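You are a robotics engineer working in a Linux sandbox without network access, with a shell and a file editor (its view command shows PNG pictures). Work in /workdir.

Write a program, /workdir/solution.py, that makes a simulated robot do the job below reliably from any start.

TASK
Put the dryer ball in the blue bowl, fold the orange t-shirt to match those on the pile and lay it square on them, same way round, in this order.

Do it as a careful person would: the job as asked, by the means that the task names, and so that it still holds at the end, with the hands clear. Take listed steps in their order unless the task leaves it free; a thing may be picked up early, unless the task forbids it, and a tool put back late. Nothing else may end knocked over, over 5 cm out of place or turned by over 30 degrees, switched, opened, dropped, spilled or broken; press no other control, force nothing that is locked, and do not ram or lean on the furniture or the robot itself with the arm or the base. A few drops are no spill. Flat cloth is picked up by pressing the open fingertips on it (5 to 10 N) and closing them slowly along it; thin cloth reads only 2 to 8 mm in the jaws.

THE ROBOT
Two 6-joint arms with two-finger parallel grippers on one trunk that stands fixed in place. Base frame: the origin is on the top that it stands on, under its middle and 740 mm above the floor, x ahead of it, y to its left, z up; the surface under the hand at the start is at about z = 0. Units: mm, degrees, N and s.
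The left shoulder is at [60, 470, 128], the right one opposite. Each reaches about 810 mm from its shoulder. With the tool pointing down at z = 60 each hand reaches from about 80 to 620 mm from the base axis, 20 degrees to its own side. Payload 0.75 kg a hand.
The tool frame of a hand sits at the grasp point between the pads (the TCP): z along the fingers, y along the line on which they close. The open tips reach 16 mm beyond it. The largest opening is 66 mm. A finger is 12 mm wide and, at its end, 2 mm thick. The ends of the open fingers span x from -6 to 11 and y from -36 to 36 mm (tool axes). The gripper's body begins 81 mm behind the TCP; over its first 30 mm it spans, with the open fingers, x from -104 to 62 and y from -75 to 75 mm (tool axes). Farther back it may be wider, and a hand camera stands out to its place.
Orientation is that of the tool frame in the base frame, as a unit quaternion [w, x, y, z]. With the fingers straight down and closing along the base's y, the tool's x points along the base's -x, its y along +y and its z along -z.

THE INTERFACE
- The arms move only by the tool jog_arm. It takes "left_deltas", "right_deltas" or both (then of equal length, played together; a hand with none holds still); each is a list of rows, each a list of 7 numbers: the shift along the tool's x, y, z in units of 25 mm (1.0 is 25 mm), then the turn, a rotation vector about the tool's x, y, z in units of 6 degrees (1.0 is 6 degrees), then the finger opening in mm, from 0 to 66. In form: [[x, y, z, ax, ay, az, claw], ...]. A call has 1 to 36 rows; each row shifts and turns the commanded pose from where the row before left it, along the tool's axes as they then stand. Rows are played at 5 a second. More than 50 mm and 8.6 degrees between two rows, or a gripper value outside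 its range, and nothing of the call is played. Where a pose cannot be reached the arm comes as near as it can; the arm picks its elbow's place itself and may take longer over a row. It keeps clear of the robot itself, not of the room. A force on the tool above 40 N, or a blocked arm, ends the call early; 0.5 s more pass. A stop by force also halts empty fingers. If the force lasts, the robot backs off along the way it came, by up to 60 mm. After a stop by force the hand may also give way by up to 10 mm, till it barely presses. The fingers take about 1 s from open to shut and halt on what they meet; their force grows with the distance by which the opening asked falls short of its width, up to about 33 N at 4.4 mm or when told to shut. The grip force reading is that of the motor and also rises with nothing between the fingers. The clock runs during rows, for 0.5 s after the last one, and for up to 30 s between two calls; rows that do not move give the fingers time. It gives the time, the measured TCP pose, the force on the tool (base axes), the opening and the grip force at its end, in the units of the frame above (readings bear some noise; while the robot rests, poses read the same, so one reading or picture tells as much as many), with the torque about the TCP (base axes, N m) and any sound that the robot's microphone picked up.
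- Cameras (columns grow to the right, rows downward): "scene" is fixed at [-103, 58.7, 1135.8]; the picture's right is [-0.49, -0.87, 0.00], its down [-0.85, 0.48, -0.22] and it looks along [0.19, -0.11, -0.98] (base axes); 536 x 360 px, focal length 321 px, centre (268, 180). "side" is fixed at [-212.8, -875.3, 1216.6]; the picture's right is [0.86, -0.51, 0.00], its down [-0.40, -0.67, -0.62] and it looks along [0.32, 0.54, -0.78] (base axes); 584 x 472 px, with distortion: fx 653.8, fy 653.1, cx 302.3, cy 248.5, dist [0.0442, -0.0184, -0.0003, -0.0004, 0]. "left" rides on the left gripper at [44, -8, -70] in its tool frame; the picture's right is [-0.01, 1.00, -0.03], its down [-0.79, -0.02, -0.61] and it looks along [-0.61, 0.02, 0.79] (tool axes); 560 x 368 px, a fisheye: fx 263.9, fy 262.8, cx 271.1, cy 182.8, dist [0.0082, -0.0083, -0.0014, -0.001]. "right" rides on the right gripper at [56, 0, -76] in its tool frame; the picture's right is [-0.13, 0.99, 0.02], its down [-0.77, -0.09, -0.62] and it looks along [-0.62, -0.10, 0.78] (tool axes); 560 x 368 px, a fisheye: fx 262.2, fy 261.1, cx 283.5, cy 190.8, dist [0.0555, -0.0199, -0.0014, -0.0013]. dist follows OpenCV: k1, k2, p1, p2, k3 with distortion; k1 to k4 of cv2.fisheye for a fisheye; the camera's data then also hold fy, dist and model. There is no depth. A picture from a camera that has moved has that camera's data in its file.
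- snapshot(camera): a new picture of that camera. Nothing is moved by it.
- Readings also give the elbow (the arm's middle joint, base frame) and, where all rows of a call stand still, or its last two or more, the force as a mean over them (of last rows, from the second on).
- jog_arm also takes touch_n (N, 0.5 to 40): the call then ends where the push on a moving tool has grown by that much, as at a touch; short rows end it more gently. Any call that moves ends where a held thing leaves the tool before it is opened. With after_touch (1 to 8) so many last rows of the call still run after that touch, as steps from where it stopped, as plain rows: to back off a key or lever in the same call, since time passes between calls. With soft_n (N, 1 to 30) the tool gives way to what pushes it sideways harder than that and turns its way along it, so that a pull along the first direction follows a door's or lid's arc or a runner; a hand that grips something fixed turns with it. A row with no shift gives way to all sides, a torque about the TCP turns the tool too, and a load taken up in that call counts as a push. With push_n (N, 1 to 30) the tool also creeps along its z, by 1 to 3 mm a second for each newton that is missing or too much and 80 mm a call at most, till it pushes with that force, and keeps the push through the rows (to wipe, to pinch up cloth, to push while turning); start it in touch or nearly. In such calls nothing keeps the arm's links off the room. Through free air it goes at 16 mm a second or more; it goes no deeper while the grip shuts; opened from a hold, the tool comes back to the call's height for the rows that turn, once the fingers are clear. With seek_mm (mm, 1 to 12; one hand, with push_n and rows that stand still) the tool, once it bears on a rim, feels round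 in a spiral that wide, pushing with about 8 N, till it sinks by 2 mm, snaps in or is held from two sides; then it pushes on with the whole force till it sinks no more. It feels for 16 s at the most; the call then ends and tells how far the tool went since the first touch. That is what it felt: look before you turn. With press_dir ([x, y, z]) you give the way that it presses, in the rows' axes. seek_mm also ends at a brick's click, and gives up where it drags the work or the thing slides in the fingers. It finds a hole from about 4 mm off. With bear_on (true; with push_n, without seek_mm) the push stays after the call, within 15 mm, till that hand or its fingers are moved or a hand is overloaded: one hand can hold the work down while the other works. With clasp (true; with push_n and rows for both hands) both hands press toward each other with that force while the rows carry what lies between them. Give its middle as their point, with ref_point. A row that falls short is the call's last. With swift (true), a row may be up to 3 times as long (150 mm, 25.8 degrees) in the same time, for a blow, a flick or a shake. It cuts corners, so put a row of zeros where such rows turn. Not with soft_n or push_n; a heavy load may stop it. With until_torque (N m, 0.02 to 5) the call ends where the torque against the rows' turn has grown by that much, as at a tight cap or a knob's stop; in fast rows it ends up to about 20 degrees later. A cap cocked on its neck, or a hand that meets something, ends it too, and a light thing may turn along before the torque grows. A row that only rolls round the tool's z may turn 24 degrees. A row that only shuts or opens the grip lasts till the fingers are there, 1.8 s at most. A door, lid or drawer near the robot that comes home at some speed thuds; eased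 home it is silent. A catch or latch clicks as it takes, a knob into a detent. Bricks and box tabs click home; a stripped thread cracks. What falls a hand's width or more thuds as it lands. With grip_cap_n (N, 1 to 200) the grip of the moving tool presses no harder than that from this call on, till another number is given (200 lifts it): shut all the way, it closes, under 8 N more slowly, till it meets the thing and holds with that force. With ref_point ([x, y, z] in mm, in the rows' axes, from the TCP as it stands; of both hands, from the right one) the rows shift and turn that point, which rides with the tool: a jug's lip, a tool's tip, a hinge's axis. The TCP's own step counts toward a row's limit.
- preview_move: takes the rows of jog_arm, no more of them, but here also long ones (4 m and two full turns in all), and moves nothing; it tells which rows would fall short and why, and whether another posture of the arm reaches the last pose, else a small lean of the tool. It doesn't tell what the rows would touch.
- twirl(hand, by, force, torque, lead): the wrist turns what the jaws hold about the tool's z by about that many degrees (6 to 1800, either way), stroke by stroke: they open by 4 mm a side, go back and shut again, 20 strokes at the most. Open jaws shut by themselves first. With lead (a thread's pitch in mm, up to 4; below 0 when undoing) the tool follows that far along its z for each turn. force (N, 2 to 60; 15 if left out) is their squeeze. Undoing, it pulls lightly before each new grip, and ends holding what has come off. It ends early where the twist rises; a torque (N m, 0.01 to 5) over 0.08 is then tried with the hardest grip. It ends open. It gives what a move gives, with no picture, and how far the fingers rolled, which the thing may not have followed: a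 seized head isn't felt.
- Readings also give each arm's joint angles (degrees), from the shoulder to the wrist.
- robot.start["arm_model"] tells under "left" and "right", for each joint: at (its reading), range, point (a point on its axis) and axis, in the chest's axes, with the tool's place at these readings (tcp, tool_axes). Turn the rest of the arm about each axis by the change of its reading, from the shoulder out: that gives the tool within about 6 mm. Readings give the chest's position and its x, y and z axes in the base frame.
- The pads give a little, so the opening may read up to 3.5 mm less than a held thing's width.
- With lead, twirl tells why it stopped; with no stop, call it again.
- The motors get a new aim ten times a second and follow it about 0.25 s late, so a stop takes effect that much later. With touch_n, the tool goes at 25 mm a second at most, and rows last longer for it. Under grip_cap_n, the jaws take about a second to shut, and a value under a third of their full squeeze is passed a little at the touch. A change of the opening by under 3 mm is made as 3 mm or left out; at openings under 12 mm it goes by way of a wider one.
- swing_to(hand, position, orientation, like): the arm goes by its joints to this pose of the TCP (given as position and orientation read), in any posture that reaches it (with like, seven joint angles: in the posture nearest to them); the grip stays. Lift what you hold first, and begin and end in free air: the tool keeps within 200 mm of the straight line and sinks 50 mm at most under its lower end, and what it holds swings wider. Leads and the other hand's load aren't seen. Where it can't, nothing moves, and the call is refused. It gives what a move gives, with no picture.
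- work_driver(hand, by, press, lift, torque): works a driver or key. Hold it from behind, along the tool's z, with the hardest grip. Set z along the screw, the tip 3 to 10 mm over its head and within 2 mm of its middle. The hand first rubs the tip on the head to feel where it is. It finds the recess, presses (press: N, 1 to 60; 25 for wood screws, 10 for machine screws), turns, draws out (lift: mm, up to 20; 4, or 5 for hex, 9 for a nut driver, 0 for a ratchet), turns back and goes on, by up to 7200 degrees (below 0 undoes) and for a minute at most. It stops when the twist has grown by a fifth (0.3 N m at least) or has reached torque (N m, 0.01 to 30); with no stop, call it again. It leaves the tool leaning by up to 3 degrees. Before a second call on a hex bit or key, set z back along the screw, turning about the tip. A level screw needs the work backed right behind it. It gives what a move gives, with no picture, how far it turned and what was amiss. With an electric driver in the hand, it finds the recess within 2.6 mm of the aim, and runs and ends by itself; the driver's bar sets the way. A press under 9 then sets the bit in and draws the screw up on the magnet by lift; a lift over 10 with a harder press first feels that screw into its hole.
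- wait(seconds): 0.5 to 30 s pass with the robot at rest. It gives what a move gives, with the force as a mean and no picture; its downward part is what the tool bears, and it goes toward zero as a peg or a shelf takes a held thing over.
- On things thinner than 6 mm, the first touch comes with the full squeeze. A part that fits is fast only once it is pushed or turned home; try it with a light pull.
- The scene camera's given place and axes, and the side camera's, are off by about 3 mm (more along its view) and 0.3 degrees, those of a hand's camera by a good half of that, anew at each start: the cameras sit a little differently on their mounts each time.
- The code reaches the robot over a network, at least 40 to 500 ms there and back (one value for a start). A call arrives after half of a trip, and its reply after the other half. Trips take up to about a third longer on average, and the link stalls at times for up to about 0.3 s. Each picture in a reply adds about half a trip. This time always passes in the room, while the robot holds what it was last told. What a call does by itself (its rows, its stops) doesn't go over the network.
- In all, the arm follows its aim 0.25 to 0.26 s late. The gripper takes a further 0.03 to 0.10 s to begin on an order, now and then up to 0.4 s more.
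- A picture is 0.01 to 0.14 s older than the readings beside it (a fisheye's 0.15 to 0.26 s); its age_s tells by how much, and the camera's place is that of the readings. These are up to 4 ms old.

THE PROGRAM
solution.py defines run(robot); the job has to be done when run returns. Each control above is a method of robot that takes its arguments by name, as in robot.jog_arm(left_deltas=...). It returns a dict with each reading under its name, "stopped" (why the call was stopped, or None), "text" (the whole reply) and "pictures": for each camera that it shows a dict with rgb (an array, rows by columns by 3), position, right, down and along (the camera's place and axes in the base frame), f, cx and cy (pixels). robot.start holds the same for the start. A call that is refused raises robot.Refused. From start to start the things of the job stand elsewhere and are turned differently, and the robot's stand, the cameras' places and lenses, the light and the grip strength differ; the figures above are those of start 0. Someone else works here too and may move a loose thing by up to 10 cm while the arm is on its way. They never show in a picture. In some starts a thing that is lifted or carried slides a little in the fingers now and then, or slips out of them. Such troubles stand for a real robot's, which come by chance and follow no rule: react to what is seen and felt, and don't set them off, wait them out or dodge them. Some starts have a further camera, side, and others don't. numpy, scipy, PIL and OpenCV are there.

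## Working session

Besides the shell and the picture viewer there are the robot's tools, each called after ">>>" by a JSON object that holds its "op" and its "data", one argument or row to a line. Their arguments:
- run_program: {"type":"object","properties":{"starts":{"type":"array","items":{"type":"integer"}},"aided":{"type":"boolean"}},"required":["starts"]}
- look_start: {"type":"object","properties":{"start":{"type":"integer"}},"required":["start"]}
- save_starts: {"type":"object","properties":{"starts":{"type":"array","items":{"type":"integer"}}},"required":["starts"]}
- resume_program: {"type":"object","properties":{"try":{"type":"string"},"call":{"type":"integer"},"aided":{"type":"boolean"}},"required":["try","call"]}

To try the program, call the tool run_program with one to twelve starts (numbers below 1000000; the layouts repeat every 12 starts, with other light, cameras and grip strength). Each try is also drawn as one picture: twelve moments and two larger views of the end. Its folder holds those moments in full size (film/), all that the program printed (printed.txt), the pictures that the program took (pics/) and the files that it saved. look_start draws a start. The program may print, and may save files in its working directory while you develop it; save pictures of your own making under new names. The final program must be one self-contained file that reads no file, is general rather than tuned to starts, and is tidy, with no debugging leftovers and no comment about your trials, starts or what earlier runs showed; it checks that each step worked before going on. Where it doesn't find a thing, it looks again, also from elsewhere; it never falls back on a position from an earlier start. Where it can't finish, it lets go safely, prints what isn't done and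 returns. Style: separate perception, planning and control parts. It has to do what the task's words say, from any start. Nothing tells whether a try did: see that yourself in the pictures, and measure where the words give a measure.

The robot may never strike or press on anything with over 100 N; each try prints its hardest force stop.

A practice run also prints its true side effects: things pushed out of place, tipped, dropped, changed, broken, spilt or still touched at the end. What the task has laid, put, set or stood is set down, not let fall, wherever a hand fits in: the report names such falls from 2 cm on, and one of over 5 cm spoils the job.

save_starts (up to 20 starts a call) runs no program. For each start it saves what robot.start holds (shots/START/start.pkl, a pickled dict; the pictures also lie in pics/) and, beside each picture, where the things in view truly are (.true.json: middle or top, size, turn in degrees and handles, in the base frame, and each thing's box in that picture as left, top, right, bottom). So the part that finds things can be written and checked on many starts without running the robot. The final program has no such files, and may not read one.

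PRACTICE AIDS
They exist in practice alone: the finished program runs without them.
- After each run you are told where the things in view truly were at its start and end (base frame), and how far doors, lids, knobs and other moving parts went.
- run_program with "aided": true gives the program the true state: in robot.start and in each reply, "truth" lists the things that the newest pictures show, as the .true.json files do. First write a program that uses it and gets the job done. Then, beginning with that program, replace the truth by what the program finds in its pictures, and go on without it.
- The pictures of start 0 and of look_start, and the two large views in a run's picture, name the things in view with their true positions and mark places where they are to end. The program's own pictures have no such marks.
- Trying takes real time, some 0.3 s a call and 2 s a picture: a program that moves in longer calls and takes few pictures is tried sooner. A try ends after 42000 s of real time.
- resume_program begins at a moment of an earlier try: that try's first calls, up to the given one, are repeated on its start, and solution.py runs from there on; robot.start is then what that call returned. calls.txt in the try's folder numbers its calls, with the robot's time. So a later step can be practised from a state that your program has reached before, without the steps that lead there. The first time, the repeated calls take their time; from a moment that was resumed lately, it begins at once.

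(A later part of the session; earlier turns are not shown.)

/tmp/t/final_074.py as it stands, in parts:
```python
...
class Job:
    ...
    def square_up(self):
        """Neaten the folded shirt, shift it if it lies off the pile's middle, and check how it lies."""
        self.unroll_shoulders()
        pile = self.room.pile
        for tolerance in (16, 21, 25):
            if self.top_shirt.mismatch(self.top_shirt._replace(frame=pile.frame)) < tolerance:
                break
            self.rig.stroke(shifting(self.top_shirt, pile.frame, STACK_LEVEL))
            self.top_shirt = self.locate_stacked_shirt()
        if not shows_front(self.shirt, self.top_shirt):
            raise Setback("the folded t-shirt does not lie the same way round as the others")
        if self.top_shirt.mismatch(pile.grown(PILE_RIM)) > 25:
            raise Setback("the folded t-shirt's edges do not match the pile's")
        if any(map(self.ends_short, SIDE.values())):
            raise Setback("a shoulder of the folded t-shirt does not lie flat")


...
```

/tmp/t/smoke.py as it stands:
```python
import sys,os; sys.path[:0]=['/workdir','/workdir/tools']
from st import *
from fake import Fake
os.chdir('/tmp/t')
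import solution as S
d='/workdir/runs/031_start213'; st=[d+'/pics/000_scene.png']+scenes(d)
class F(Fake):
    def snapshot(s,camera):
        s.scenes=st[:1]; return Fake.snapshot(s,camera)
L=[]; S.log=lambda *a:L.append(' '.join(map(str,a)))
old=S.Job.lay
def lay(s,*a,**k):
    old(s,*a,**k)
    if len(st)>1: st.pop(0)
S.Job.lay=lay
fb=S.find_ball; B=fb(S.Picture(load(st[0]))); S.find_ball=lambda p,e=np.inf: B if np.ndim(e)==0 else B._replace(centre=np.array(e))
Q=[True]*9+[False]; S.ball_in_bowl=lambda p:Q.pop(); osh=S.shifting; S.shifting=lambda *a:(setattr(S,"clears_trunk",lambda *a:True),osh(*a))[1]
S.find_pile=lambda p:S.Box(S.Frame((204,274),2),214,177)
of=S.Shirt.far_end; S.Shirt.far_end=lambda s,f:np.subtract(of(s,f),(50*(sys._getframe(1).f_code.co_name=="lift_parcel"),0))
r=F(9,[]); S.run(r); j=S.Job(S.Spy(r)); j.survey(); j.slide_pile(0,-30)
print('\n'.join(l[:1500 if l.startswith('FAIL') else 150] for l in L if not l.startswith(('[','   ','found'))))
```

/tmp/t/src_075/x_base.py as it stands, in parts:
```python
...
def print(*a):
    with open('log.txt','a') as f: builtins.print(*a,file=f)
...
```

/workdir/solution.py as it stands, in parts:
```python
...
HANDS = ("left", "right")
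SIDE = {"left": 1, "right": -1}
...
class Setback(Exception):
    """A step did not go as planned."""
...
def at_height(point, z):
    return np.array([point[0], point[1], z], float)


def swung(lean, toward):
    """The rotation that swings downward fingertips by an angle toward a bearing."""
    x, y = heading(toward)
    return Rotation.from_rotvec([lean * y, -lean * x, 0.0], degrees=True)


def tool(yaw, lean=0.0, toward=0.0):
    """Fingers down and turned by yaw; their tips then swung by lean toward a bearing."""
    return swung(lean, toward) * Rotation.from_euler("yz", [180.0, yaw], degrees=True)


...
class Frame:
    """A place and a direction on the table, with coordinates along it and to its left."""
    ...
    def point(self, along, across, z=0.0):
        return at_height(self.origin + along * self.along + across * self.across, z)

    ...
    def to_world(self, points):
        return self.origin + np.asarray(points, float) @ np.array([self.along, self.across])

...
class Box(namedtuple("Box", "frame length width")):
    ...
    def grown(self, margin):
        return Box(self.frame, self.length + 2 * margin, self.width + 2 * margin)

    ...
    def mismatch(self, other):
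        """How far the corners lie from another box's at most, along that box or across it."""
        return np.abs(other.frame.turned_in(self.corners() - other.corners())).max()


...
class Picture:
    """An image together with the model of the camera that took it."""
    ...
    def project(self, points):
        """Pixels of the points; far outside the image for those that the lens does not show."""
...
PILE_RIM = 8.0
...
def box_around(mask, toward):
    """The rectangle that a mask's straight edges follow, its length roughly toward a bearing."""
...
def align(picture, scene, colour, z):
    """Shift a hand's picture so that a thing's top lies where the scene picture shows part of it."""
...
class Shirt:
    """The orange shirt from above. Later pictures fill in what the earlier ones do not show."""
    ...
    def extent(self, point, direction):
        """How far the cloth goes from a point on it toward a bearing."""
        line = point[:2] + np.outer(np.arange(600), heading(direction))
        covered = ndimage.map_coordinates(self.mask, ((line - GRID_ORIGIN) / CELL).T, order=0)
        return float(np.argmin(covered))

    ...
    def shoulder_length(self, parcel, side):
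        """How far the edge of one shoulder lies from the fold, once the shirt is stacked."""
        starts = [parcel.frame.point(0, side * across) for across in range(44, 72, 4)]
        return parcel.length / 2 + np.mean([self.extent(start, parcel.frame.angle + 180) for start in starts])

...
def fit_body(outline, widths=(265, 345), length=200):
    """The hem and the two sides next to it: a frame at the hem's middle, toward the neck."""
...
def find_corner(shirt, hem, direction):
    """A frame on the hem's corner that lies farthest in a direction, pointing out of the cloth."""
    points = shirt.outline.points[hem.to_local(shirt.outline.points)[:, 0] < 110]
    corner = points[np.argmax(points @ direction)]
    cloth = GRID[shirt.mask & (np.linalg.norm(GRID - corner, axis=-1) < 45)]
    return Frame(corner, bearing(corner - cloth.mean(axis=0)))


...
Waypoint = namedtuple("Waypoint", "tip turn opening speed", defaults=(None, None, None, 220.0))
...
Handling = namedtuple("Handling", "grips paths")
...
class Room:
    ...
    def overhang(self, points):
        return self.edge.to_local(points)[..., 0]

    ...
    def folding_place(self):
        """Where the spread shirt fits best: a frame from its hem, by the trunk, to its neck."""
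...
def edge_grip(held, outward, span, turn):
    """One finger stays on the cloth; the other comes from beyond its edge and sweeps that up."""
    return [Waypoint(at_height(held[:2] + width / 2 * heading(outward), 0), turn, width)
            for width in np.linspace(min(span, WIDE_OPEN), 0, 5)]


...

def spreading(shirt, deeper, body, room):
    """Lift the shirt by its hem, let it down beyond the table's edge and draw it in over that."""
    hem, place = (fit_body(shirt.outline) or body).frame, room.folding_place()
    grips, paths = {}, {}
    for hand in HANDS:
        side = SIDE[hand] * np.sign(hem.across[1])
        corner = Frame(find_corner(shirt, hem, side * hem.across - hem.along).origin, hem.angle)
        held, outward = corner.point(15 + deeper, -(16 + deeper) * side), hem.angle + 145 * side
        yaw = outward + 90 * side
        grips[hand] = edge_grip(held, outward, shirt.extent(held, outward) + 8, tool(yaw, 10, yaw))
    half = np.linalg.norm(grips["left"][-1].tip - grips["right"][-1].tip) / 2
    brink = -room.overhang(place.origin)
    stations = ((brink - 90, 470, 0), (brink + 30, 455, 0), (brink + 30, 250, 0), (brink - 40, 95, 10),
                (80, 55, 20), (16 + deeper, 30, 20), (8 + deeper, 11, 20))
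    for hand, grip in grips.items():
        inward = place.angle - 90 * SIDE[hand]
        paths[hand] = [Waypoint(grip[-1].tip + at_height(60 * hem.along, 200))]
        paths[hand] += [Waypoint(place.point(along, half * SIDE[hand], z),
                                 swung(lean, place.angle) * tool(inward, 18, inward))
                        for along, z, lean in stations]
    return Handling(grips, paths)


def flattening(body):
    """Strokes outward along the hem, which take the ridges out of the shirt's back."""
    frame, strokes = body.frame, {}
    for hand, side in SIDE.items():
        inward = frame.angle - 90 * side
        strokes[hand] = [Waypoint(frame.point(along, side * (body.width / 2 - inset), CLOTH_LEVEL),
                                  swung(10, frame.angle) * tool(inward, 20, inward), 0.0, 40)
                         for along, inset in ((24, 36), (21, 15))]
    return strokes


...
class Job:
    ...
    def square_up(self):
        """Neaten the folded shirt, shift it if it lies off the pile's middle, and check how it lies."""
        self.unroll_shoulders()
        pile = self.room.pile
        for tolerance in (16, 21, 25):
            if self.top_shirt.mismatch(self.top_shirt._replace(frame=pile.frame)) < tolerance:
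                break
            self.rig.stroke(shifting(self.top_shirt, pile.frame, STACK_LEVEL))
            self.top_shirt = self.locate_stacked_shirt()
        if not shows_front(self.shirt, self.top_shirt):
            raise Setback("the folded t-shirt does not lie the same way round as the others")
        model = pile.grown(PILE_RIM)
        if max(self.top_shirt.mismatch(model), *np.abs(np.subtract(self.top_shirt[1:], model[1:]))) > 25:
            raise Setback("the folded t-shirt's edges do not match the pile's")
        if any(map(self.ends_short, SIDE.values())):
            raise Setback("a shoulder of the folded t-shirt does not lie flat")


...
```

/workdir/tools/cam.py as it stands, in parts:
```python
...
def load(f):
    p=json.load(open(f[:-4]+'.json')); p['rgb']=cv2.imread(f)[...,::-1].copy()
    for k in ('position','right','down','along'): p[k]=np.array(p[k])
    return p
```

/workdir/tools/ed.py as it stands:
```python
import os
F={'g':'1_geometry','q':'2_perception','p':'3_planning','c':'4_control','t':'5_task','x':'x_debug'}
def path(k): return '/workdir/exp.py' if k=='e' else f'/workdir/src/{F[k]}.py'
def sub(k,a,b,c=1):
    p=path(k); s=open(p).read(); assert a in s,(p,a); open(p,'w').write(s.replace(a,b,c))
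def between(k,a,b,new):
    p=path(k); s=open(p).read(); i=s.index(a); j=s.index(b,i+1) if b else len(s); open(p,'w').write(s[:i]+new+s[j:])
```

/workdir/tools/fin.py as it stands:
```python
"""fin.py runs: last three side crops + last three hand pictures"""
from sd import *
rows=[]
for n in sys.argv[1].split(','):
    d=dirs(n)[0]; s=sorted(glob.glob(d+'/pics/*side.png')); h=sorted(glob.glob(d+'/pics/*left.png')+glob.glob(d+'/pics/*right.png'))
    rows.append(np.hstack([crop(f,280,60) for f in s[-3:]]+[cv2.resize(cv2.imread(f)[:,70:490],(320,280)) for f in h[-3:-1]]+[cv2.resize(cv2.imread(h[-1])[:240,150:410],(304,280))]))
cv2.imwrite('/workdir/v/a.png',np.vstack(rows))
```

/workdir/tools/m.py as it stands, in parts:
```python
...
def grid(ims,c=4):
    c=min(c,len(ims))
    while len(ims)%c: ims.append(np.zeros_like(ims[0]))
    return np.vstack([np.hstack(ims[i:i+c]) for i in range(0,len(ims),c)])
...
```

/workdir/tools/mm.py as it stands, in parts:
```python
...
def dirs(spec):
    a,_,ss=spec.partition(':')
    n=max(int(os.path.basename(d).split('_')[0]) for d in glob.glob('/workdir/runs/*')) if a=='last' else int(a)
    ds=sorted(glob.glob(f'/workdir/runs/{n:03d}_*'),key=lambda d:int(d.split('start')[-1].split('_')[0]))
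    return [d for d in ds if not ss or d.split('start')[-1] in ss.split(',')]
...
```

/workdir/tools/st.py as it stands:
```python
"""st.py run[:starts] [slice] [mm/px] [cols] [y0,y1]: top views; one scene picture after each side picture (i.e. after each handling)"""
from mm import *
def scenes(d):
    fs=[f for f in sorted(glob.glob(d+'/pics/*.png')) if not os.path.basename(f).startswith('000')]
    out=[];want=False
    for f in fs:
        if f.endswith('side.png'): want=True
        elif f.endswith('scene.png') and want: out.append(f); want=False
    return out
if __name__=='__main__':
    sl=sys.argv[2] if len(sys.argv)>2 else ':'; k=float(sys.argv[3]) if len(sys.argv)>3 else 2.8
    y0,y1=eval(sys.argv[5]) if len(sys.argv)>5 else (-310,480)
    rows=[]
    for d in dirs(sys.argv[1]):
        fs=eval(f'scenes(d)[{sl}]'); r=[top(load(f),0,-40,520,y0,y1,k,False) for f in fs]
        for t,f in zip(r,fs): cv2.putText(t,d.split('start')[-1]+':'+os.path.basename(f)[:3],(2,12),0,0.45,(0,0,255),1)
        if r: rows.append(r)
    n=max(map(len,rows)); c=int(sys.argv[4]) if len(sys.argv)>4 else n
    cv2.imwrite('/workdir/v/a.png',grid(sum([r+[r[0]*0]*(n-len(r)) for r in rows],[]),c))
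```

```bash
cd /workdir/tools; cp /tmp/t/src_074/*.py ../src/; python - <<'E'
from ed import *
sub('t','''        if self.top_shirt.mismatch(pile.grown(PILE_RIM)) > 25:
            raise Setback("the folded t-shirt's edges do not match the pile's")
''','''        model = pile.grown(PILE_RIM)
        if max(self.top_shirt.mismatch(model), *np.abs(np.subtract(self.top_shirt[1:], model[1:]))) > 25:
            raise Setback("the folded t-shirt's size or edges do not match the pile's")
''')
between('p','def spreading(','def flattening(','''def spreading(shirt, deeper, body, room):
    """Lift the shirt by its hem, let it down beyond the table's edge and draw it in over that.

    The hem hangs a little slack till it is laid down, since a taut one lets the sleeves flop over.
    """
    (hem, width, _), place = fit_body(shirt.outline) or body, room.folding_place()
    grips, paths = {}, {}
    for hand in HANDS:
        side = SIDE[hand] * np.sign(hem.across[1])
        corner = Frame(find_corner(shirt, hem, side * hem.across - hem.along).origin, hem.angle)
        held, outward = corner.point(15 + deeper, -(16 + deeper) * side), hem.angle + 145 * side
        yaw = outward + 90 * side
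        grips[hand] = edge_grip(held, outward, shirt.extent(held, outward) + 8, tool(yaw, 10, yaw))
    wide = np.linalg.norm(grips["left"][-1].tip - grips["right"][-1].tip) / 2
    narrow = min(wide, 0.385 * width - deeper)
    brink = -room.overhang(place.origin)
    stations = ((brink - 90, narrow, 470, 0), (brink + 30, narrow, 455, 0), (brink + 30, narrow, 250, 0),
                (brink - 40, narrow, 95, 10), (80, narrow, 55, 20), (16 + deeper, narrow, 30, 20),
                (8 + deeper, wide, 11, 20))
    for hand, grip in grips.items():
        inward = place.angle - 90 * SIDE[hand]
        paths[hand] = [Waypoint(grip[-1].tip + at_height(60 * hem.along, 200))]
        paths[hand] += [Waypoint(place.point(along, across * SIDE[hand], z),
                                 swung(lean, place.angle) * tool(inward, 18, inward))
                        for along, across, z, lean in stations]
    return Handling(grips, paths)


''')
E
cd ..; ./mk; python /tmp/t/pl.py | grep -c 'FAIL\|WRAP'; cd tools; python /tmp/t/smoke.py | grep -c FAIL; cd ..; ./mkf; awk 'length>110' src/[1-5]*.py; md5sum solution.py; diff solution.py /tmp/t/final_074.py | grep -c '^[<>]'
```

```text
unused ['START']
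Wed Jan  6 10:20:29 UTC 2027
0
0
unused []
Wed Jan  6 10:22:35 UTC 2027
ef7059661af45abe600778c5bb35b932  solution.py
24
```

>>> {"op": "run_program", "data": {
  "starts": [480,481,482,483,484,485,486,487,488,489,490,491]
}}

```text
start 480: the program ran to its end; ended at 388 s after 207 calls; force stops 0; side effects: none; picture: runs/076_start480/film.png
truly, at the start (base frame, mm): dryer ball middle [100.0, 258.0, 27.0], turned 71.0 degrees; blue bowl top [272.0, -494.0, 3.0], turned 97.0 degrees; orange t-shirt middle [270.0, -110.0, 20.0], its own corners (two of the hem, then the upper outer ends) [[311.0, -109.0, 2.0], [319.0, -85.0, 1.0], [238.0, -19.0, 1.0], [392.0, -172.0, 1.0]], the middle of its top edge [281.0, -158.0, 1.0], 28% lying open; folded t-shirt middle [336.0, 383.0, 51.0], turned 91.0 degrees; folded t-shirt middle [328.0, 375.0, 30.0], turned 92.0 degrees; folded t-shirt middle [334.0, 384.0, 10.0], turned 89.0 degrees; enamel bowl middle [272.0, -494.0, 19.0], turned 97.0 degrees; side brush middle [265.0, 832.0, 41.0], turned 88.0 degrees
truly, at the end (base frame, mm): dryer ball middle [271.0, -491.0, 31.0], turned -17.0 degrees; blue bowl top [272.0, -494.0, 3.0], turned 97.0 degrees; orange t-shirt middle [349.0, 372.0, 76.0], its own corners (two of the hem, then the upper outer ends) [[266.0, 303.0, 65.0], [272.0, 410.0, 66.0], [306.0, 354.0, 82.0], [326.0, 427.0, 71.0]], the middle of its top edge [228.0, 356.0, 63.0], 29% lying open; folded t-shirt middle [338.0, 377.0, 51.0], turned 93.0 degrees; enamel bowl middle [272.0, -494.0, 19.0], turned 97.0 degrees; folded t-shirt middle [331.0, 367.0, 30.0], turned 94.0 degrees; folded t-shirt middle [337.0, 373.0, 10.0], turned 91.0 degrees; side brush middle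 [265.0, 832.0, 41.0], turned 88.0 degrees; side brush middle [105.0, 838.0, 41.0], turned 88.0 degrees

start 481: the program ran to its end; ended at 443 s after 230 calls; force stops 0; side effects: none; picture: runs/076_start481/film.png
truly, at the start (base frame, mm): dryer ball middle [56.0, 200.0, 26.0], turned -123.0 degrees; blue bowl top [237.0, -402.0, 3.0], turned 83.0 degrees; orange t-shirt middle [157.0, -86.0, 20.0], its own corners (two of the hem, then the upper outer ends) [[199.0, -91.0, 2.0], [209.0, -69.0, 0.0], [139.0, 8.0, 0.0], [269.0, -166.0, 1.0]], the middle of its top edge [161.0, -135.0, 0.0], 28% lying open; enamel bowl middle [237.0, -402.0, 20.0], turned 83.0 degrees; folded t-shirt middle [291.0, 293.0, 51.0], turned 96.0 degrees; folded t-shirt middle [285.0, 283.0, 30.0], turned 97.0 degrees; folded t-shirt middle [289.0, 289.0, 9.0], turned 95.0 degrees; side brush middle [284.0, 767.0, 39.0], turned 84.0 degrees
truly, at the end (base frame, mm): dryer ball middle [234.0, -400.0, 30.0], turned -119.0 degrees; blue bowl top [237.0, -402.0, 3.0], turned 83.0 degrees; orange t-shirt middle [313.0, 293.0, 75.0], its own corners (two of the hem, then the upper outer ends) [[236.0, 267.0, 71.0], [239.0, 296.0, 73.0], [294.0, 267.0, 79.0], [284.0, 341.0, 70.0]], the middle of its top edge [194.0, 267.0, 63.0], 26% lying open; enamel bowl middle [237.0, -402.0, 20.0], turned 83.0 degrees; folded t-shirt middle [297.0, 294.0, 51.0], turned 97.0 degrees; folded t-shirt middle [291.0, 285.0, 30.0], turned 98.0 degrees; folded t-shirt middle [295.0, 288.0, 9.0], turned 96.0 degrees; side brush middle [284.0, 767.0, 39.0], turned 84.0 degrees; side brush middle [125.0, 784.0, 39.0], turned 84.0 degrees

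start 482: the program ran to its end; ended at 448 s after 266 calls; force stops 0; side effects: none; picture: runs/076_start482/film.png
truly, at the start (base frame, mm): dryer ball middle [105.0, 292.0, 21.0], turned 118.0 degrees; blue bowl top [294.0, -416.0, -2.0], turned 52.0 degrees; orange t-shirt middle [205.0, -49.0, 15.0], its own corners (two of the hem, then the upper outer ends) [[239.0, -72.0, -4.0], [259.0, -58.0, -4.0], [233.0, 43.0, -5.0], [267.0, -171.0, -4.0]], the middle of its top edge [185.0, -94.0, -5.0], 29% lying open; enamel bowl middle [294.0, -416.0, 13.0], turned 52.0 degrees; folded t-shirt middle [301.0, 358.0, 46.0], turned 93.0 degrees; folded t-shirt middle [294.0, 351.0, 25.0], turned 95.0 degrees; folded t-shirt middle [300.0, 360.0, 4.0], turned 92.0 degrees
truly, at the end (base frame, mm): dryer ball middle [290.0, -412.0, 25.0], turned 43.0 degrees; blue bowl top [294.0, -416.0, -2.0], turned 52.0 degrees; orange t-shirt middle [319.0, 368.0, 69.0], its own corners (two of the hem, then the upper outer ends) [[261.0, 321.0, 64.0], [234.0, 378.0, 68.0], [322.0, 337.0, 77.0], [264.0, 367.0, 71.0]], the middle of its top edge [203.0, 348.0, 59.0], 28% lying open; folded t-shirt middle [298.0, 358.0, 46.0], turned 100.0 degrees; enamel bowl middle [294.0, -416.0, 13.0], turned 52.0 degrees; folded t-shirt middle [293.0, 346.0, 25.0], turned 101.0 degrees; folded t-shirt middle [297.0, 352.0, 4.0], turned 99.0 degrees; side brush middle [196.0, 818.0, 36.0], turned 92.0 degrees

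start 483: the program ran to its end; ended at 375 s after 234 calls; force stops 0; side effects: none; picture: runs/076_start483/film.png
truly, at the start (base frame, mm): dryer ball middle [18.0, 328.0, 21.0], turned -59.0 degrees; blue bowl top [158.0, -292.0, 0.0], turned 103.0 degrees; orange t-shirt middle [242.0, -38.0, 17.0], its own corners (two of the hem, then the upper outer ends) [[281.0, -51.0, -1.0], [296.0, -32.0, -2.0], [244.0, 59.0, -3.0], [334.0, -139.0, -2.0]], the middle of its top edge [235.0, -86.0, -3.0], 29% lying open; folded t-shirt middle [233.0, 254.0, 48.0], turned 107.0 degrees; folded t-shirt middle [229.0, 243.0, 27.0], turned 108.0 degrees; folded t-shirt middle [232.0, 250.0, 6.0], turned 105.0 degrees; enamel bowl middle [158.0, -292.0, 17.0], turned 103.0 degrees
truly, at the end (base frame, mm): dryer ball middle [152.0, -295.0, 25.0], turned -74.0 degrees; blue bowl top [158.0, -292.0, 0.0], turned 103.0 degrees; orange t-shirt middle [244.0, 256.0, 72.0], its own corners (two of the hem, then the upper outer ends) [[175.0, 213.0, 65.0], [179.0, 283.0, 69.0], [237.0, 232.0, 73.0], [196.0, 242.0, 79.0]], the middle of its top edge [147.0, 244.0, 60.0], 27% lying open; folded t-shirt middle [232.0, 252.0, 48.0], turned 99.0 degrees; folded t-shirt middle [226.0, 243.0, 27.0], turned 100.0 degrees; folded t-shirt middle [230.0, 247.0, 6.0], turned 98.0 degrees; enamel bowl middle [158.0, -292.0, 17.0], turned 103.0 degrees; side brush middle [139.0, 863.0, 34.0], turned 95.0 degrees

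start 484: the program ran to its end; ended at 376 s after 216 calls; force stops 0; side effects: none; picture: runs/076_start484/film.png
truly, at the start (base frame, mm): dryer ball middle [73.0, 311.0, 24.0], turned 72.0 degrees; blue bowl top [357.0, -252.0, 4.0], turned 75.0 degrees; orange t-shirt middle [249.0, 45.0, 21.0], its own corners (two of the hem, then the upper outer ends) [[280.0, 17.0, 2.0], [301.0, 28.0, 1.0], [290.0, 132.0, 1.0], [293.0, -85.0, 2.0]], the middle of its top edge [224.0, 3.0, 1.0], 28% lying open; enamel bowl middle [357.0, -252.0, 20.0], turned 75.0 degrees; folded t-shirt middle [284.0, 332.0, 52.0], turned 89.0 degrees; folded t-shirt middle [276.0, 326.0, 31.0], turned 90.0 degrees; folded t-shirt middle [283.0, 334.0, 10.0], turned 88.0 degrees
truly, at the end (base frame, mm): dryer ball middle [353.0, -248.0, 28.0], turned 27.0 degrees; blue bowl top [356.0, -250.0, 4.0], turned 76.0 degrees; orange t-shirt middle [292.0, 335.0, 77.0], its own corners (two of the hem, then the upper outer ends) [[212.0, 306.0, 66.0], [227.0, 347.0, 71.0], [255.0, 326.0, 83.0], [268.0, 389.0, 72.0]], the middle of its top edge [171.0, 335.0, 59.0], 26% lying open; folded t-shirt middle [287.0, 329.0, 52.0], turned 90.0 degrees; folded t-shirt middle [281.0, 323.0, 31.0], turned 89.0 degrees; folded t-shirt middle [289.0, 328.0, 10.0], turned 87.0 degrees; enamel bowl middle [356.0, -250.0, 20.0], turned 76.0 degrees; side brush middle [253.0, 913.0, 38.0], turned 88.0 degrees

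start 485: the program ran to its end; ended at 478 s after 248 calls; force stops 0; side effects: none; picture: runs/076_start485/film.png
truly, at the start (base frame, mm): dryer ball middle [72.0, 268.0, 24.0], turned 17.0 degrees; blue bowl top [266.0, -323.0, 2.0], turned 69.0 degrees; orange t-shirt middle [296.0, -90.0, 18.0], its own corners (two of the hem, then the upper outer ends) [[328.0, -117.0, 0.0], [349.0, -104.0, -1.0], [333.0, -1.0, -1.0], [346.0, -218.0, -1.0]], the middle of its top edge [272.0, -133.0, -1.0], 29% lying open; enamel bowl middle [266.0, -323.0, 17.0], turned 69.0 degrees; folded t-shirt middle [307.0, 313.0, 50.0], turned 84.0 degrees; folded t-shirt middle [301.0, 312.0, 28.0], turned 85.0 degrees; folded t-shirt middle [308.0, 320.0, 8.0], turned 82.0 degrees
truly, at the end (base frame, mm): dryer ball middle [262.0, -328.0, 27.0], turned -27.0 degrees; blue bowl top [266.0, -323.0, 2.0], turned 69.0 degrees; orange t-shirt middle [310.0, 309.0, 75.0], its own corners (two of the hem, then the upper outer ends) [[240.0, 305.0, 76.0], [240.0, 338.0, 72.0], [288.0, 249.0, 80.0], [273.0, 342.0, 76.0]], the middle of its top edge [198.0, 319.0, 67.0], 26% lying open; folded t-shirt middle [308.0, 311.0, 50.0], turned 87.0 degrees; folded t-shirt middle [302.0, 307.0, 28.0], turned 88.0 degrees; enamel bowl middle [266.0, -323.0, 17.0], turned 69.0 degrees; folded t-shirt middle [307.0, 313.0, 8.0], turned 86.0 degrees; side brush middle [228.0, 834.0, 35.0], turned 89.0 degrees

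start 486: the program ran to its end; ended at 378 s after 221 calls; force stops 0; side effects: none; picture: runs/076_start486/film.png
truly, at the start (base frame, mm): dryer ball middle [23.0, 187.0, 17.0], turned -88.0 degrees; blue bowl top [364.0, -310.0, -6.0], turned 94.0 degrees; orange t-shirt middle [180.0, -134.0, 11.0], its own corners (two of the hem, then the upper outer ends) [[211.0, -162.0, -7.0], [232.0, -150.0, -8.0], [219.0, -46.0, -9.0], [226.0, -264.0, -8.0]], the middle of its top edge [155.0, -177.0, -8.0], 28% lying open; enamel bowl middle [364.0, -310.0, 11.0], turned 94.0 degrees; folded t-shirt middle [313.0, 358.0, 42.0], turned 102.0 degrees; folded t-shirt middle [307.0, 350.0, 21.0], turned 103.0 degrees; folded t-shirt middle [311.0, 355.0, 0.0], turned 100.0 degrees
truly, at the end (base frame, mm): dryer ball middle [360.0, -307.0, 21.0], turned -135.0 degrees; blue bowl top [365.0, -307.0, -6.0], turned 98.0 degrees; orange t-shirt middle [325.0, 360.0, 68.0], its own corners (two of the hem, then the upper outer ends) [[255.0, 327.0, 60.0], [252.0, 372.0, 57.0], [294.0, 378.0, 77.0], [268.0, 343.0, 65.0]], the middle of its top edge [212.0, 350.0, 54.0], 26% lying open; folded t-shirt middle [308.0, 355.0, 42.0], turned 103.0 degrees; folded t-shirt middle [307.0, 345.0, 21.0], turned 101.0 degrees; folded t-shirt middle [311.0, 346.0, 0.0], turned 99.0 degrees; enamel bowl middle [365.0, -307.0, 11.0], turned 98.0 degrees; side brush middle [273.0, 803.0, 33.0], turned 87.0 degrees; side brush middle [114.0, 812.0, 33.0], turned 87.0 degrees

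start 487: the program ran to its end; ended at 388 s after 238 calls; force stops 0; side effects: none; picture: runs/076_start487/film.png
truly, at the start (base frame, mm): dryer ball middle [33.0, 269.0, 16.0], turned -140.0 degrees; blue bowl top [150.0, -222.0, -6.0], turned 103.0 degrees; orange t-shirt middle [242.0, 55.0, 11.0], its own corners (two of the hem, then the upper outer ends) [[281.0, 40.0, -7.0], [297.0, 59.0, -8.0], [248.0, 151.0, -9.0], [330.0, -50.0, -8.0]], the middle of its top edge [233.0, 7.0, -8.0], 29% lying open; enamel bowl middle [150.0, -222.0, 9.0], turned 103.0 degrees; folded t-shirt middle [318.0, 385.0, 42.0], turned 100.0 degrees; folded t-shirt middle [312.0, 374.0, 21.0], turned 101.0 degrees; folded t-shirt middle [316.0, 382.0, 0.0], turned 98.0 degrees
truly, at the end (base frame, mm): dryer ball middle [146.0, -225.0, 20.0], turned -135.0 degrees; blue bowl top [150.0, -222.0, -6.0], turned 103.0 degrees; orange t-shirt middle [328.0, 381.0, 65.0], its own corners (two of the hem, then the upper outer ends) [[265.0, 338.0, 68.0], [257.0, 371.0, 69.0], [321.0, 325.0, 68.0], [268.0, 414.0, 63.0]], the middle of its top edge [219.0, 359.0, 54.0], 25% lying open; folded t-shirt middle [318.0, 380.0, 42.0], turned 103.0 degrees; folded t-shirt middle [313.0, 371.0, 21.0], turned 104.0 degrees; folded t-shirt middle [318.0, 373.0, 0.0], turned 102.0 degrees; enamel bowl middle [150.0, -222.0, 9.0], turned 103.0 degrees

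start 488: the program ran to its end; ended at 441 s after 248 calls; force stops 0; side effects: none; picture: runs/076_start488/film.png
truly, at the start (base frame, mm): dryer ball middle [11.0, 204.0, 25.0], turned -77.0 degrees; blue bowl top [224.0, -253.0, 3.0], turned 101.0 degrees; orange t-shirt middle [243.0, 22.0, 20.0], its own corners (two of the hem, then the upper outer ends) [[284.0, 13.0, 1.0], [297.0, 34.0, 0.0], [236.0, 118.0, 0.0], [346.0, -69.0, 1.0]], the middle of its top edge [242.0, -27.0, 0.0], 29% lying open; enamel bowl middle [224.0, -253.0, 19.0], turned 101.0 degrees; folded t-shirt middle [305.0, 393.0, 51.0], turned 89.0 degrees; folded t-shirt middle [297.0, 386.0, 30.0], turned 90.0 degrees; folded t-shirt middle [305.0, 394.0, 9.0], turned 88.0 degrees
truly, at the end (base frame, mm): dryer ball middle [218.0, -244.0, 29.0], turned -80.0 degrees; blue bowl top [222.0, -251.0, 3.0], turned 104.0 degrees; orange t-shirt middle [318.0, 366.0, 76.0], its own corners (two of the hem, then the upper outer ends) [[260.0, 358.0, 68.0], [263.0, 416.0, 69.0], [271.0, 412.0, 82.0], [251.0, 370.0, 75.0]], the middle of its top edge [195.0, 369.0, 63.0], 28% lying open; folded t-shirt middle [307.0, 375.0, 51.0], turned 88.0 degrees; folded t-shirt middle [300.0, 369.0, 30.0], turned 89.0 degrees; folded t-shirt middle [307.0, 373.0, 9.0], turned 87.0 degrees; enamel bowl middle [222.0, -251.0, 19.0], turned 104.0 degrees; side brush middle [245.0, 907.0, 40.0], turned 88.0 degrees

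start 489: the program ran to its end; ended at 351 s after 189 calls; force stops 0; side effects: none; picture: runs/076_start489/film.png
truly, at the start (base frame, mm): dryer ball middle [-4.0, 279.0, 23.0], turned 82.0 degrees; blue bowl top [240.0, -349.0, 2.0], turned 61.0 degrees; orange t-shirt middle [230.0, 13.0, 19.0], its own corners (two of the hem, then the upper outer ends) [[270.0, 0.0, 1.0], [285.0, 20.0, -1.0], [231.0, 109.0, -1.0], [325.0, -87.0, 0.0]], the middle of its top edge [225.0, -36.0, -1.0], 29% lying open; enamel bowl middle [240.0, -349.0, 18.0], turned 61.0 degrees; folded t-shirt middle [204.0, 274.0, 50.0], turned 92.0 degrees; folded t-shirt middle [196.0, 268.0, 29.0], turned 93.0 degrees; folded t-shirt middle [204.0, 277.0, 8.0], turned 90.0 degrees
truly, at the end (base frame, mm): dryer ball middle [243.0, -349.0, 27.0], turned 9.0 degrees; blue bowl top [240.0, -349.0, 2.0], turned 61.0 degrees; orange t-shirt middle [215.0, 274.0, 74.0], its own corners (two of the hem, then the upper outer ends) [[135.0, 265.0, 69.0], [149.0, 284.0, 74.0], [194.0, 226.0, 76.0], [185.0, 320.0, 71.0]], the middle of its top edge [122.0, 274.0, 62.0], 25% lying open; enamel bowl middle [240.0, -349.0, 18.0], turned 61.0 degrees; folded t-shirt middle [204.0, 274.0, 50.0], turned 92.0 degrees; folded t-shirt middle [196.0, 268.0, 29.0], turned 93.0 degrees; folded t-shirt middle [204.0, 277.0, 8.0], turned 90.0 degrees; side brush middle [192.0, 840.0, 39.0], turned 91.0 degrees

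start 490: the program ran to its end; ended at 350 s after 199 calls; force stops 0; side effects: none; picture: runs/076_start490/film.png
truly, at the start (base frame, mm): dryer ball middle [-5.0, 331.0, 19.0], turned 40.0 degrees; blue bowl top [257.0, -308.0, -2.0], turned 53.0 degrees; orange t-shirt middle [179.0, -21.0, 15.0], its own corners (two of the hem, then the upper outer ends) [[221.0, -27.0, -3.0], [232.0, -6.0, -4.0], [165.0, 74.0, -5.0], [289.0, -104.0, -4.0]], the middle of its top edge [182.0, -70.0, -4.0], 29% lying open; folded t-shirt middle [281.0, 317.0, 46.0], turned 80.0 degrees; folded t-shirt middle [275.0, 320.0, 25.0], turned 81.0 degrees; enamel bowl middle [257.0, -308.0, 15.0], turned 53.0 degrees; folded t-shirt middle [282.0, 324.0, 4.0], turned 79.0 degrees
truly, at the end (base frame, mm): dryer ball middle [252.0, -303.0, 23.0], turned 83.0 degrees; blue bowl top [256.0, -307.0, -2.0], turned 53.0 degrees; orange t-shirt middle [293.0, 312.0, 71.0], its own corners (two of the hem, then the upper outer ends) [[228.0, 318.0, 61.0], [230.0, 340.0, 66.0], [246.0, 264.0, 70.0], [242.0, 351.0, 71.0]], the middle of its top edge [172.0, 323.0, 64.0], 26% lying open; folded t-shirt middle [279.0, 318.0, 46.0], turned 82.0 degrees; folded t-shirt middle [275.0, 320.0, 25.0], turned 81.0 degrees; folded t-shirt middle [282.0, 324.0, 4.0], turned 79.0 degrees; enamel bowl middle [256.0, -307.0, 15.0], turned 53.0 degrees; side brush middle [211.0, 829.0, 36.0], turned 90.0 degrees

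start 491: the program ran to its end; ended at 372 s after 238 calls; force stops 0; side effects: none; picture: runs/076_start491/film.png
truly, at the start (base frame, mm): dryer ball middle [52.0, 163.0, 23.0], turned 119.0 degrees; blue bowl top [221.0, -325.0, 0.0], turned 64.0 degrees; orange t-shirt middle [160.0, -83.0, 17.0], its own corners (two of the hem, then the upper outer ends) [[192.0, -110.0, -1.0], [213.0, -98.0, -3.0], [197.0, 6.0, -3.0], [210.0, -211.0, -2.0]], the middle of its top edge [136.0, -127.0, -3.0], 29% lying open; enamel bowl middle [221.0, -325.0, 17.0], turned 64.0 degrees; folded t-shirt middle [272.0, 296.0, 48.0], turned 105.0 degrees; folded t-shirt middle [267.0, 287.0, 27.0], turned 106.0 degrees; folded t-shirt middle [271.0, 292.0, 6.0], turned 104.0 degrees
truly, at the end (base frame, mm): dryer ball middle [216.0, -325.0, 28.0], turned -174.0 degrees; blue bowl top [221.0, -325.0, 0.0], turned 64.0 degrees; orange t-shirt middle [284.0, 304.0, 72.0], its own corners (two of the hem, then the upper outer ends) [[222.0, 260.0, 60.0], [217.0, 316.0, 67.0], [260.0, 311.0, 87.0], [235.0, 295.0, 79.0]], the middle of its top edge [176.0, 276.0, 60.0], 26% lying open; folded t-shirt middle [280.0, 299.0, 48.0], turned 105.0 degrees; folded t-shirt middle [275.0, 290.0, 27.0], turned 106.0 degrees; enamel bowl middle [221.0, -325.0, 17.0], turned 64.0 degrees; folded t-shirt middle [279.0, 294.0, 6.0], turned 104.0 degrees
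```

```bash
cd /workdir/tools; cp ../solution.py /tmp/t/final_076.py; rm -rf /tmp/t/src_076; cp -r ../src /tmp/t/src_076; rm -f ../v/a.png; python /tmp/t/dbl.py 076; python /tmp/t/fin.py 076
```

```text
doubled L,R (0, 0) 0 
doubled L,R (1, 0) 3 076:480(236x200,0.89) 076:481(234x178,0.89) 076:484(234x181,0.93)
doubled L,R (0, 1) 6 076:482(226x198,0.90) 076:483(224x191,0.90) 076:485(226x191,0.90) 076:487(234x177,0.90) 076:489(220x182,0.92) 076:490(238x179,0.91)
doubled L,R (1, 1) 3 076:486(227x185,0.89) 076:488(231x197,0.91) 076:491(220x181,0.92)
480 L236 W200 centre [336 368] a4 fill 0.89 out 1 extra pics 0
481 L234 W178 centre [294 294] a13 fill 0.89 out 1 extra pics 0
482 L226 W198 centre [298 362] a10 fill 0.90 out 4 extra pics 1
483 L224 W191 centre [225 251] a10 fill 0.90 out 3 extra pics 0
484 L234 W181 centre [278 330] a-2 fill 0.93 out 5 extra pics 0
485 L226 W191 centre [296 307] a-5 fill 0.90 out 4 extra pics 1
486 L227 W185 centre [308 346] a10 fill 0.89 out 4 extra pics 0
487 L234 W177 centre [308 371] a13 fill 0.90 out 2 extra pics 0
488 L231 W197 centre [300 370] a-2 fill 0.91 out 5 extra pics 2
489 L220 W182 centre [203 268] a1 fill 0.92 out 3 extra pics 0
490 L238 W179 centre [279 319] a-8 fill 0.91 out 4 extra pics 0
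491 L220 W181 centre [272 296] a13 fill 0.92 out 2 extra pics 0
```

View /workdir/v/a.png

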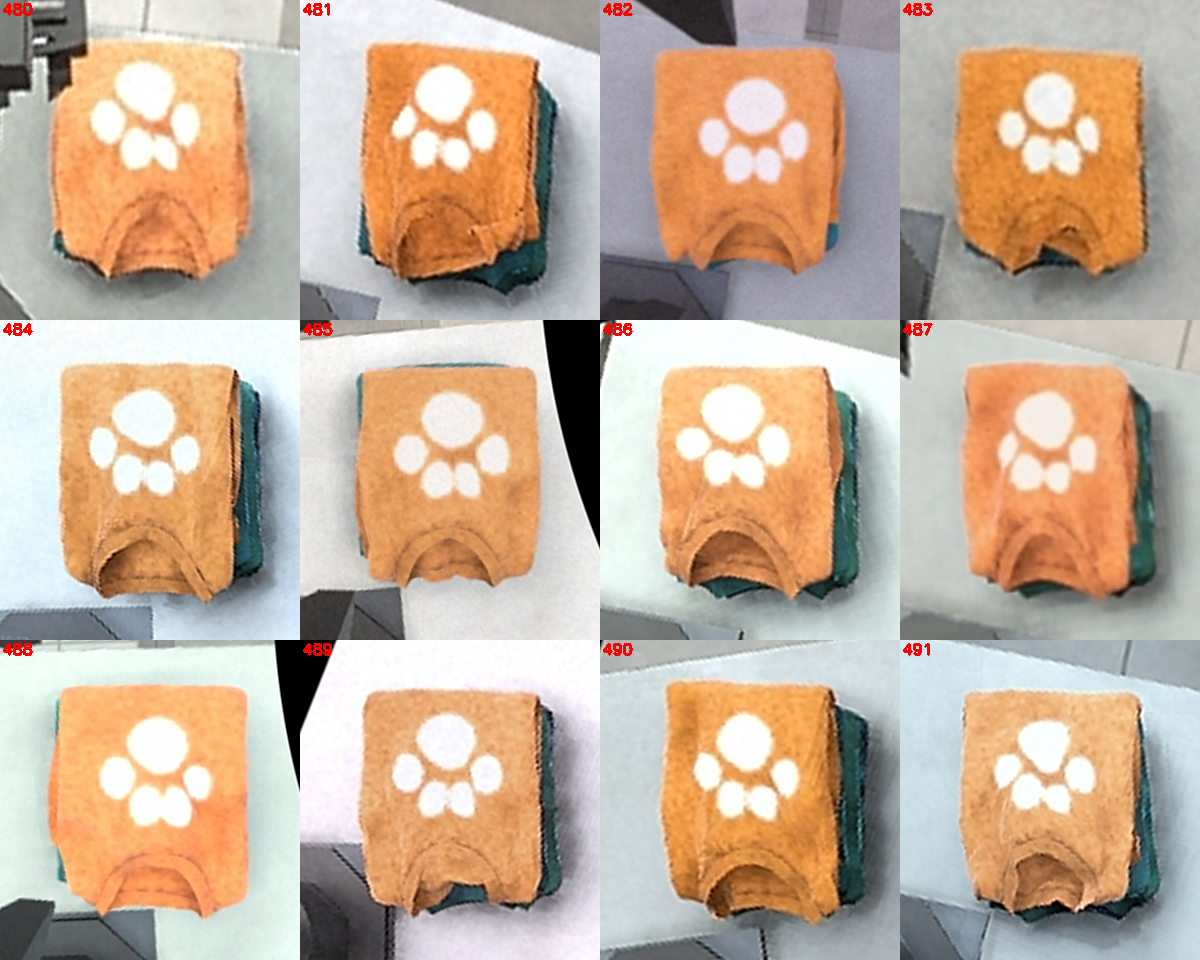

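```bash
cd /workdir/tools; python /tmp/t/slk.py /tmp/t/dbl.pkl 1 | head -3; python -c "
import numpy as np; print(np.sort(np.load('/tmp/t/slk.npy')[:,2]).round())"; rm -f ../v/a.png; python /tmp/t/lift2.py 076:481,480; cp ../v/a.png /tmp/t/s1.png; ls ../runs/076_start481/pics | grep png | sed 's/.png//;s/_scene/s/;s/_left/L/;s/_right/R/' | tail -14 | tr '\n' ' '; python - <<'E'
import sys; sys.path[:0]=['/workdir','/workdir/tools']
from st import *
import solution as S
fs=sorted(glob.glob('/workdir/runs/076_start481/pics/*_scene.png'))
for f in fs[-3:]:
    sh=S.Shirt([S.Picture(load(f))],74); b=S.box_around(sh.mask,0); print(f[-13:],round(b.length),round(b.width),[round(sh.shoulder_length(b,s)) for s in (1,-1)])
a=cv2.imread('/tmp/t/s1.png'); f=cv2.imread('/workdir/runs/076_start481/film.png'); print(f.shape); h=f.shape[0]; f=f[int(h*0.55):]; f=cv2.resize(f,None,fx=a.shape[1]/f.shape[1],fy=a.shape[1]/f.shape[1]); cv2.imwrite('/workdir/v/a.png',np.vstack([a,f[:,:a.shape[1]]]))
E
```

```text
slack_after slack_before ridge dblL dblR chest hem corners angle
12 [ 12.36  22.17  24.6    0.5    0.75 314.92 302.56 292.74  -1.33] median ridge 22.0
[ 7.09 10.53 15.75  0.5   0.43  7.66  8.47  7.23  3.01]
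[ 3.  5.  6. 12. 21. 21. 23. 35. 35. 38. 39. 56.]
204s 205s 206s 208s 209L 210R 215s 226s 228L 238s 240L 242s 244L 258s 238_scene.png 233 177 [228, 208]
242_scene.png 233 177 [228, 208]
258_scene.png 234 178 [229, 208]
(1000, 1280, 3)
```

View /workdir/v/a.png

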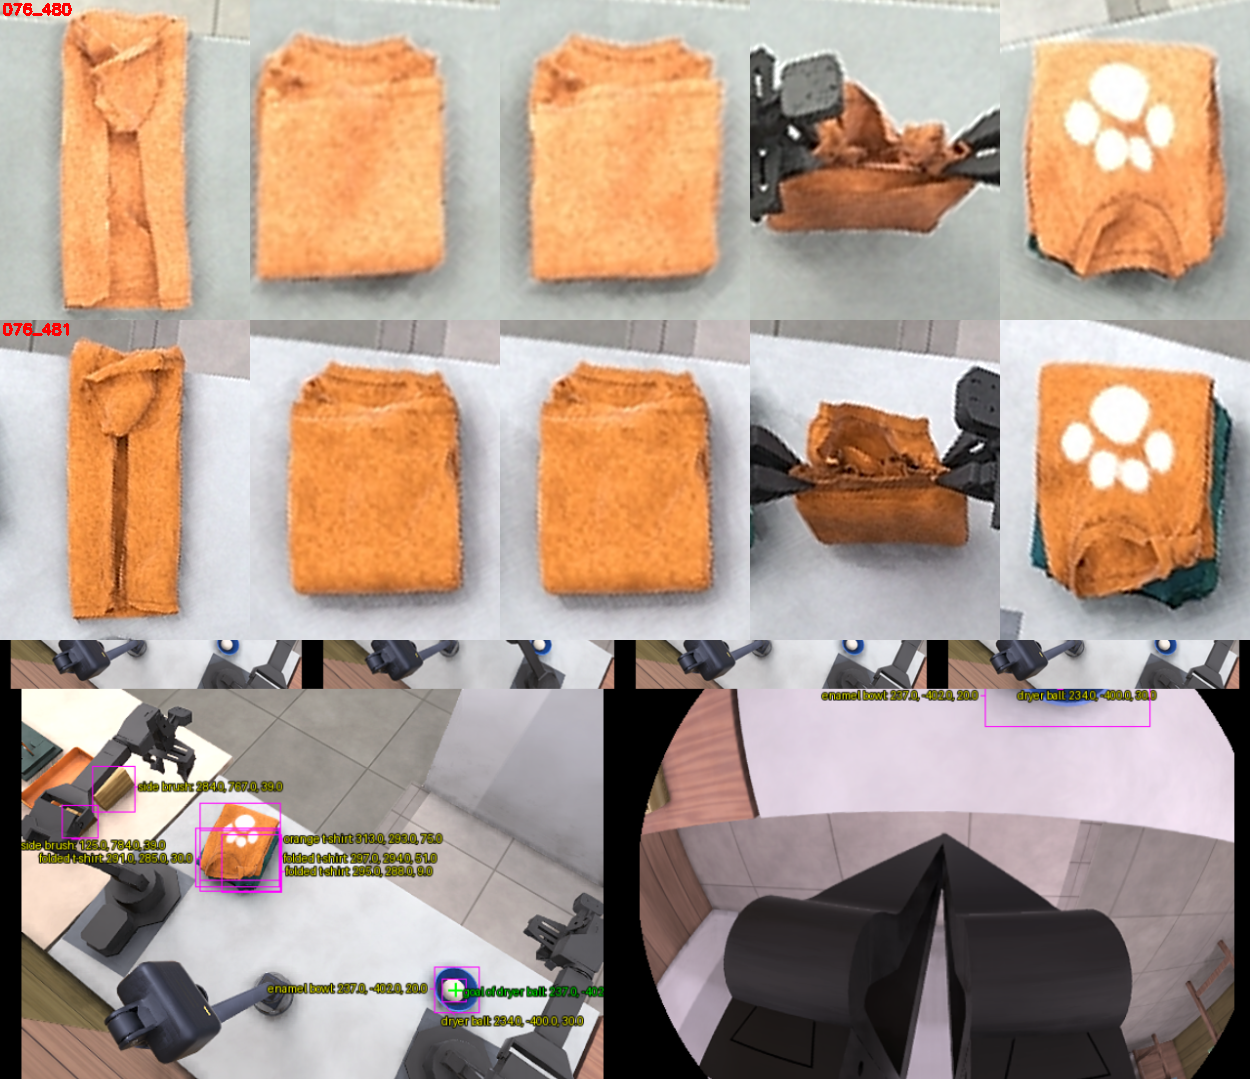

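```bash
cd /workdir/tools; cat > /tmp/t/shd.py <<'E'
import sys; sys.path[:0]=['/workdir','/workdir/tools']
from st import *
import solution as S
R=[]
for d in sum([dirs(a) for a in sys.argv[1:]],[]):
    fs=sorted(glob.glob(d+'/pics/*_scene.png')); p=S.Picture(load(fs[-1]))
    later=[S.Picture(load(f)) for f in sorted(glob.glob(d+'/pics/*.png')) if f>fs[-1] and 'side' not in f]
    for q in later: S.align(q,p,S.orange,S.STACK_LEVEL)
    sh=S.Shirt([p]+later,S.STACK_LEVEL); b=S.box_around(sh.mask,0); l,r=(sh.shoulder_length(b,s) for s in (1,-1))
    u,v=np.meshgrid(np.arange(20,-150,-1.0),np.arange(125,-125,-1.0),indexing='ij')
    q=later[-1] if later else p; px=q.project(np.dstack([b.frame.to_world(np.dstack([u,v])),np.full(u.shape,S.STACK_LEVEL)])).astype(np.float32)
    im=cv2.remap(q.rgb,px[...,0],px[...,1],cv2.INTER_CUBIC).clip(0,255).astype(np.uint8)[...,::-1].copy()
    cv2.putText(im,f"{d.split('start')[-1]} {l:.0f} {r:.0f}",(2,164),0,0.5,(0,0,255),2); R.append((abs(l-r),min(l,r),im))
R.sort(key=lambda r:-r[0]); print([f'{r[0]:.0f}/{r[1]:.0f}' for r in R]); cv2.imwrite('/workdir/v/a.png',grid([r[2] for r in R[:10]],5))
E
python /tmp/t/shd.py 064 065 074 075 076
```

```text
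['29/195', '26/208', '21/208', '20/220', '18/217', '16/208', '16/219', '15/212', '15/220', '14/208', '14/220', '13/196', '13/222', '13/219', '12/226', '12/215', '12/213', '12/221', '12/215', '12/208', '11/216', '11/222', '10/221', '10/213', '10/217', '10/216', '10/226', '9/219', '9/223', '9/221', '9/215', '8/222', '7/230', '7/225', '7/224', '6/217', '6/216', '6/231', '6/215', '6/213', '6/221', '6/216', '5/228', '4/221', '4/213', '3/226', '3/222', '3/219', '3/227', '3/224', '2/222', '2/225', '2/216', '2/229', '2/229', '2/231', '2/225', '1/226', '0/212', '0/227']
```

View /workdir/v/a.png

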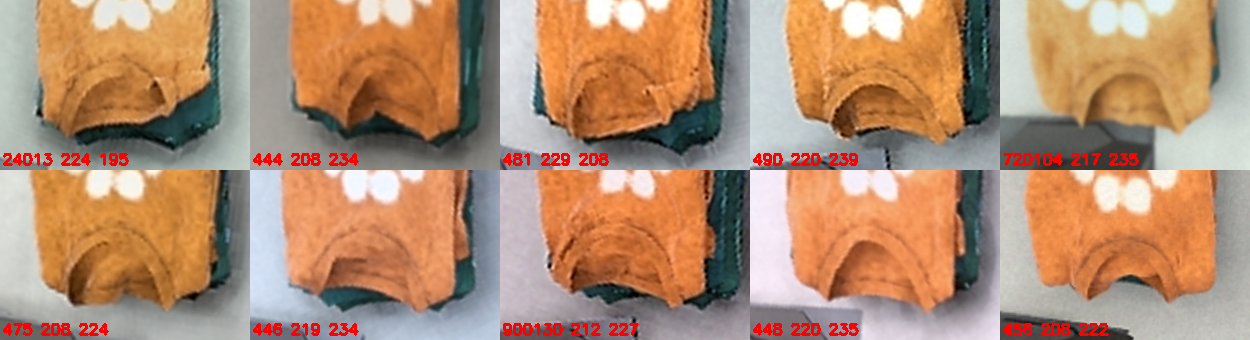

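```bash
cd /workdir/tools; rm -f ../v/a.png; sed 's/l,r=(sh.shoulder_length(b,s) for s in (1,-1))/l,r=(b.length\/2+max(sh.extent(b.frame.point(0,s*a),b.frame.angle+180) for a in range(34,72,4)) for s in (1,-1))/; s/R.append((abs(l-r),min(l,r),im))/R.append((abs(l-r),min(l,r),im,d.split("start")[-1]))/; s/{r\[0\]:.0f}\/{r\[1\]:.0f}/{r[3]}:{r[0]:.0f}\/{r[1]:.0f}/' /tmp/t/shd.py > /tmp/t/shd2.py; python /tmp/t/shd2.py 064 065 074 075 076 | tr -d "',"
```

```text
[490:22/222 24013:20/209 444:19/219 446:17/223 900130:16/216 486:15/218 445:14/202 448:13/227 452:13/228 473:13/223 481:13/222 720104:12/226 457:12/232 463:11/226 467:10/227 470:10/224 472:10/226 489:10/214 1200:9/223 120039:9/226 461:9/229 482:9/222 60026:8/230 600091:8/234 960143:8/233 474:8/234 479:8/236 487:8/229 450:7/232 456:7/219 458:7/223 469:7/223 451:6/237 455:6/230 464:6/224 468:6/236 360065:5/223 475:5/230 478:5/224 484:5/235 488:5/231 491:5/218 454:4/227 840117:4/229 476:4/231 449:3/231 459:3/235 460:3/235 483:3/226 485:3/228 240052:2/221 480078:2/226 462:2/236 466:2/226 471:2/221 465:1/221 477:1/236 447:0/228 453:0/232 480:0/237]
```

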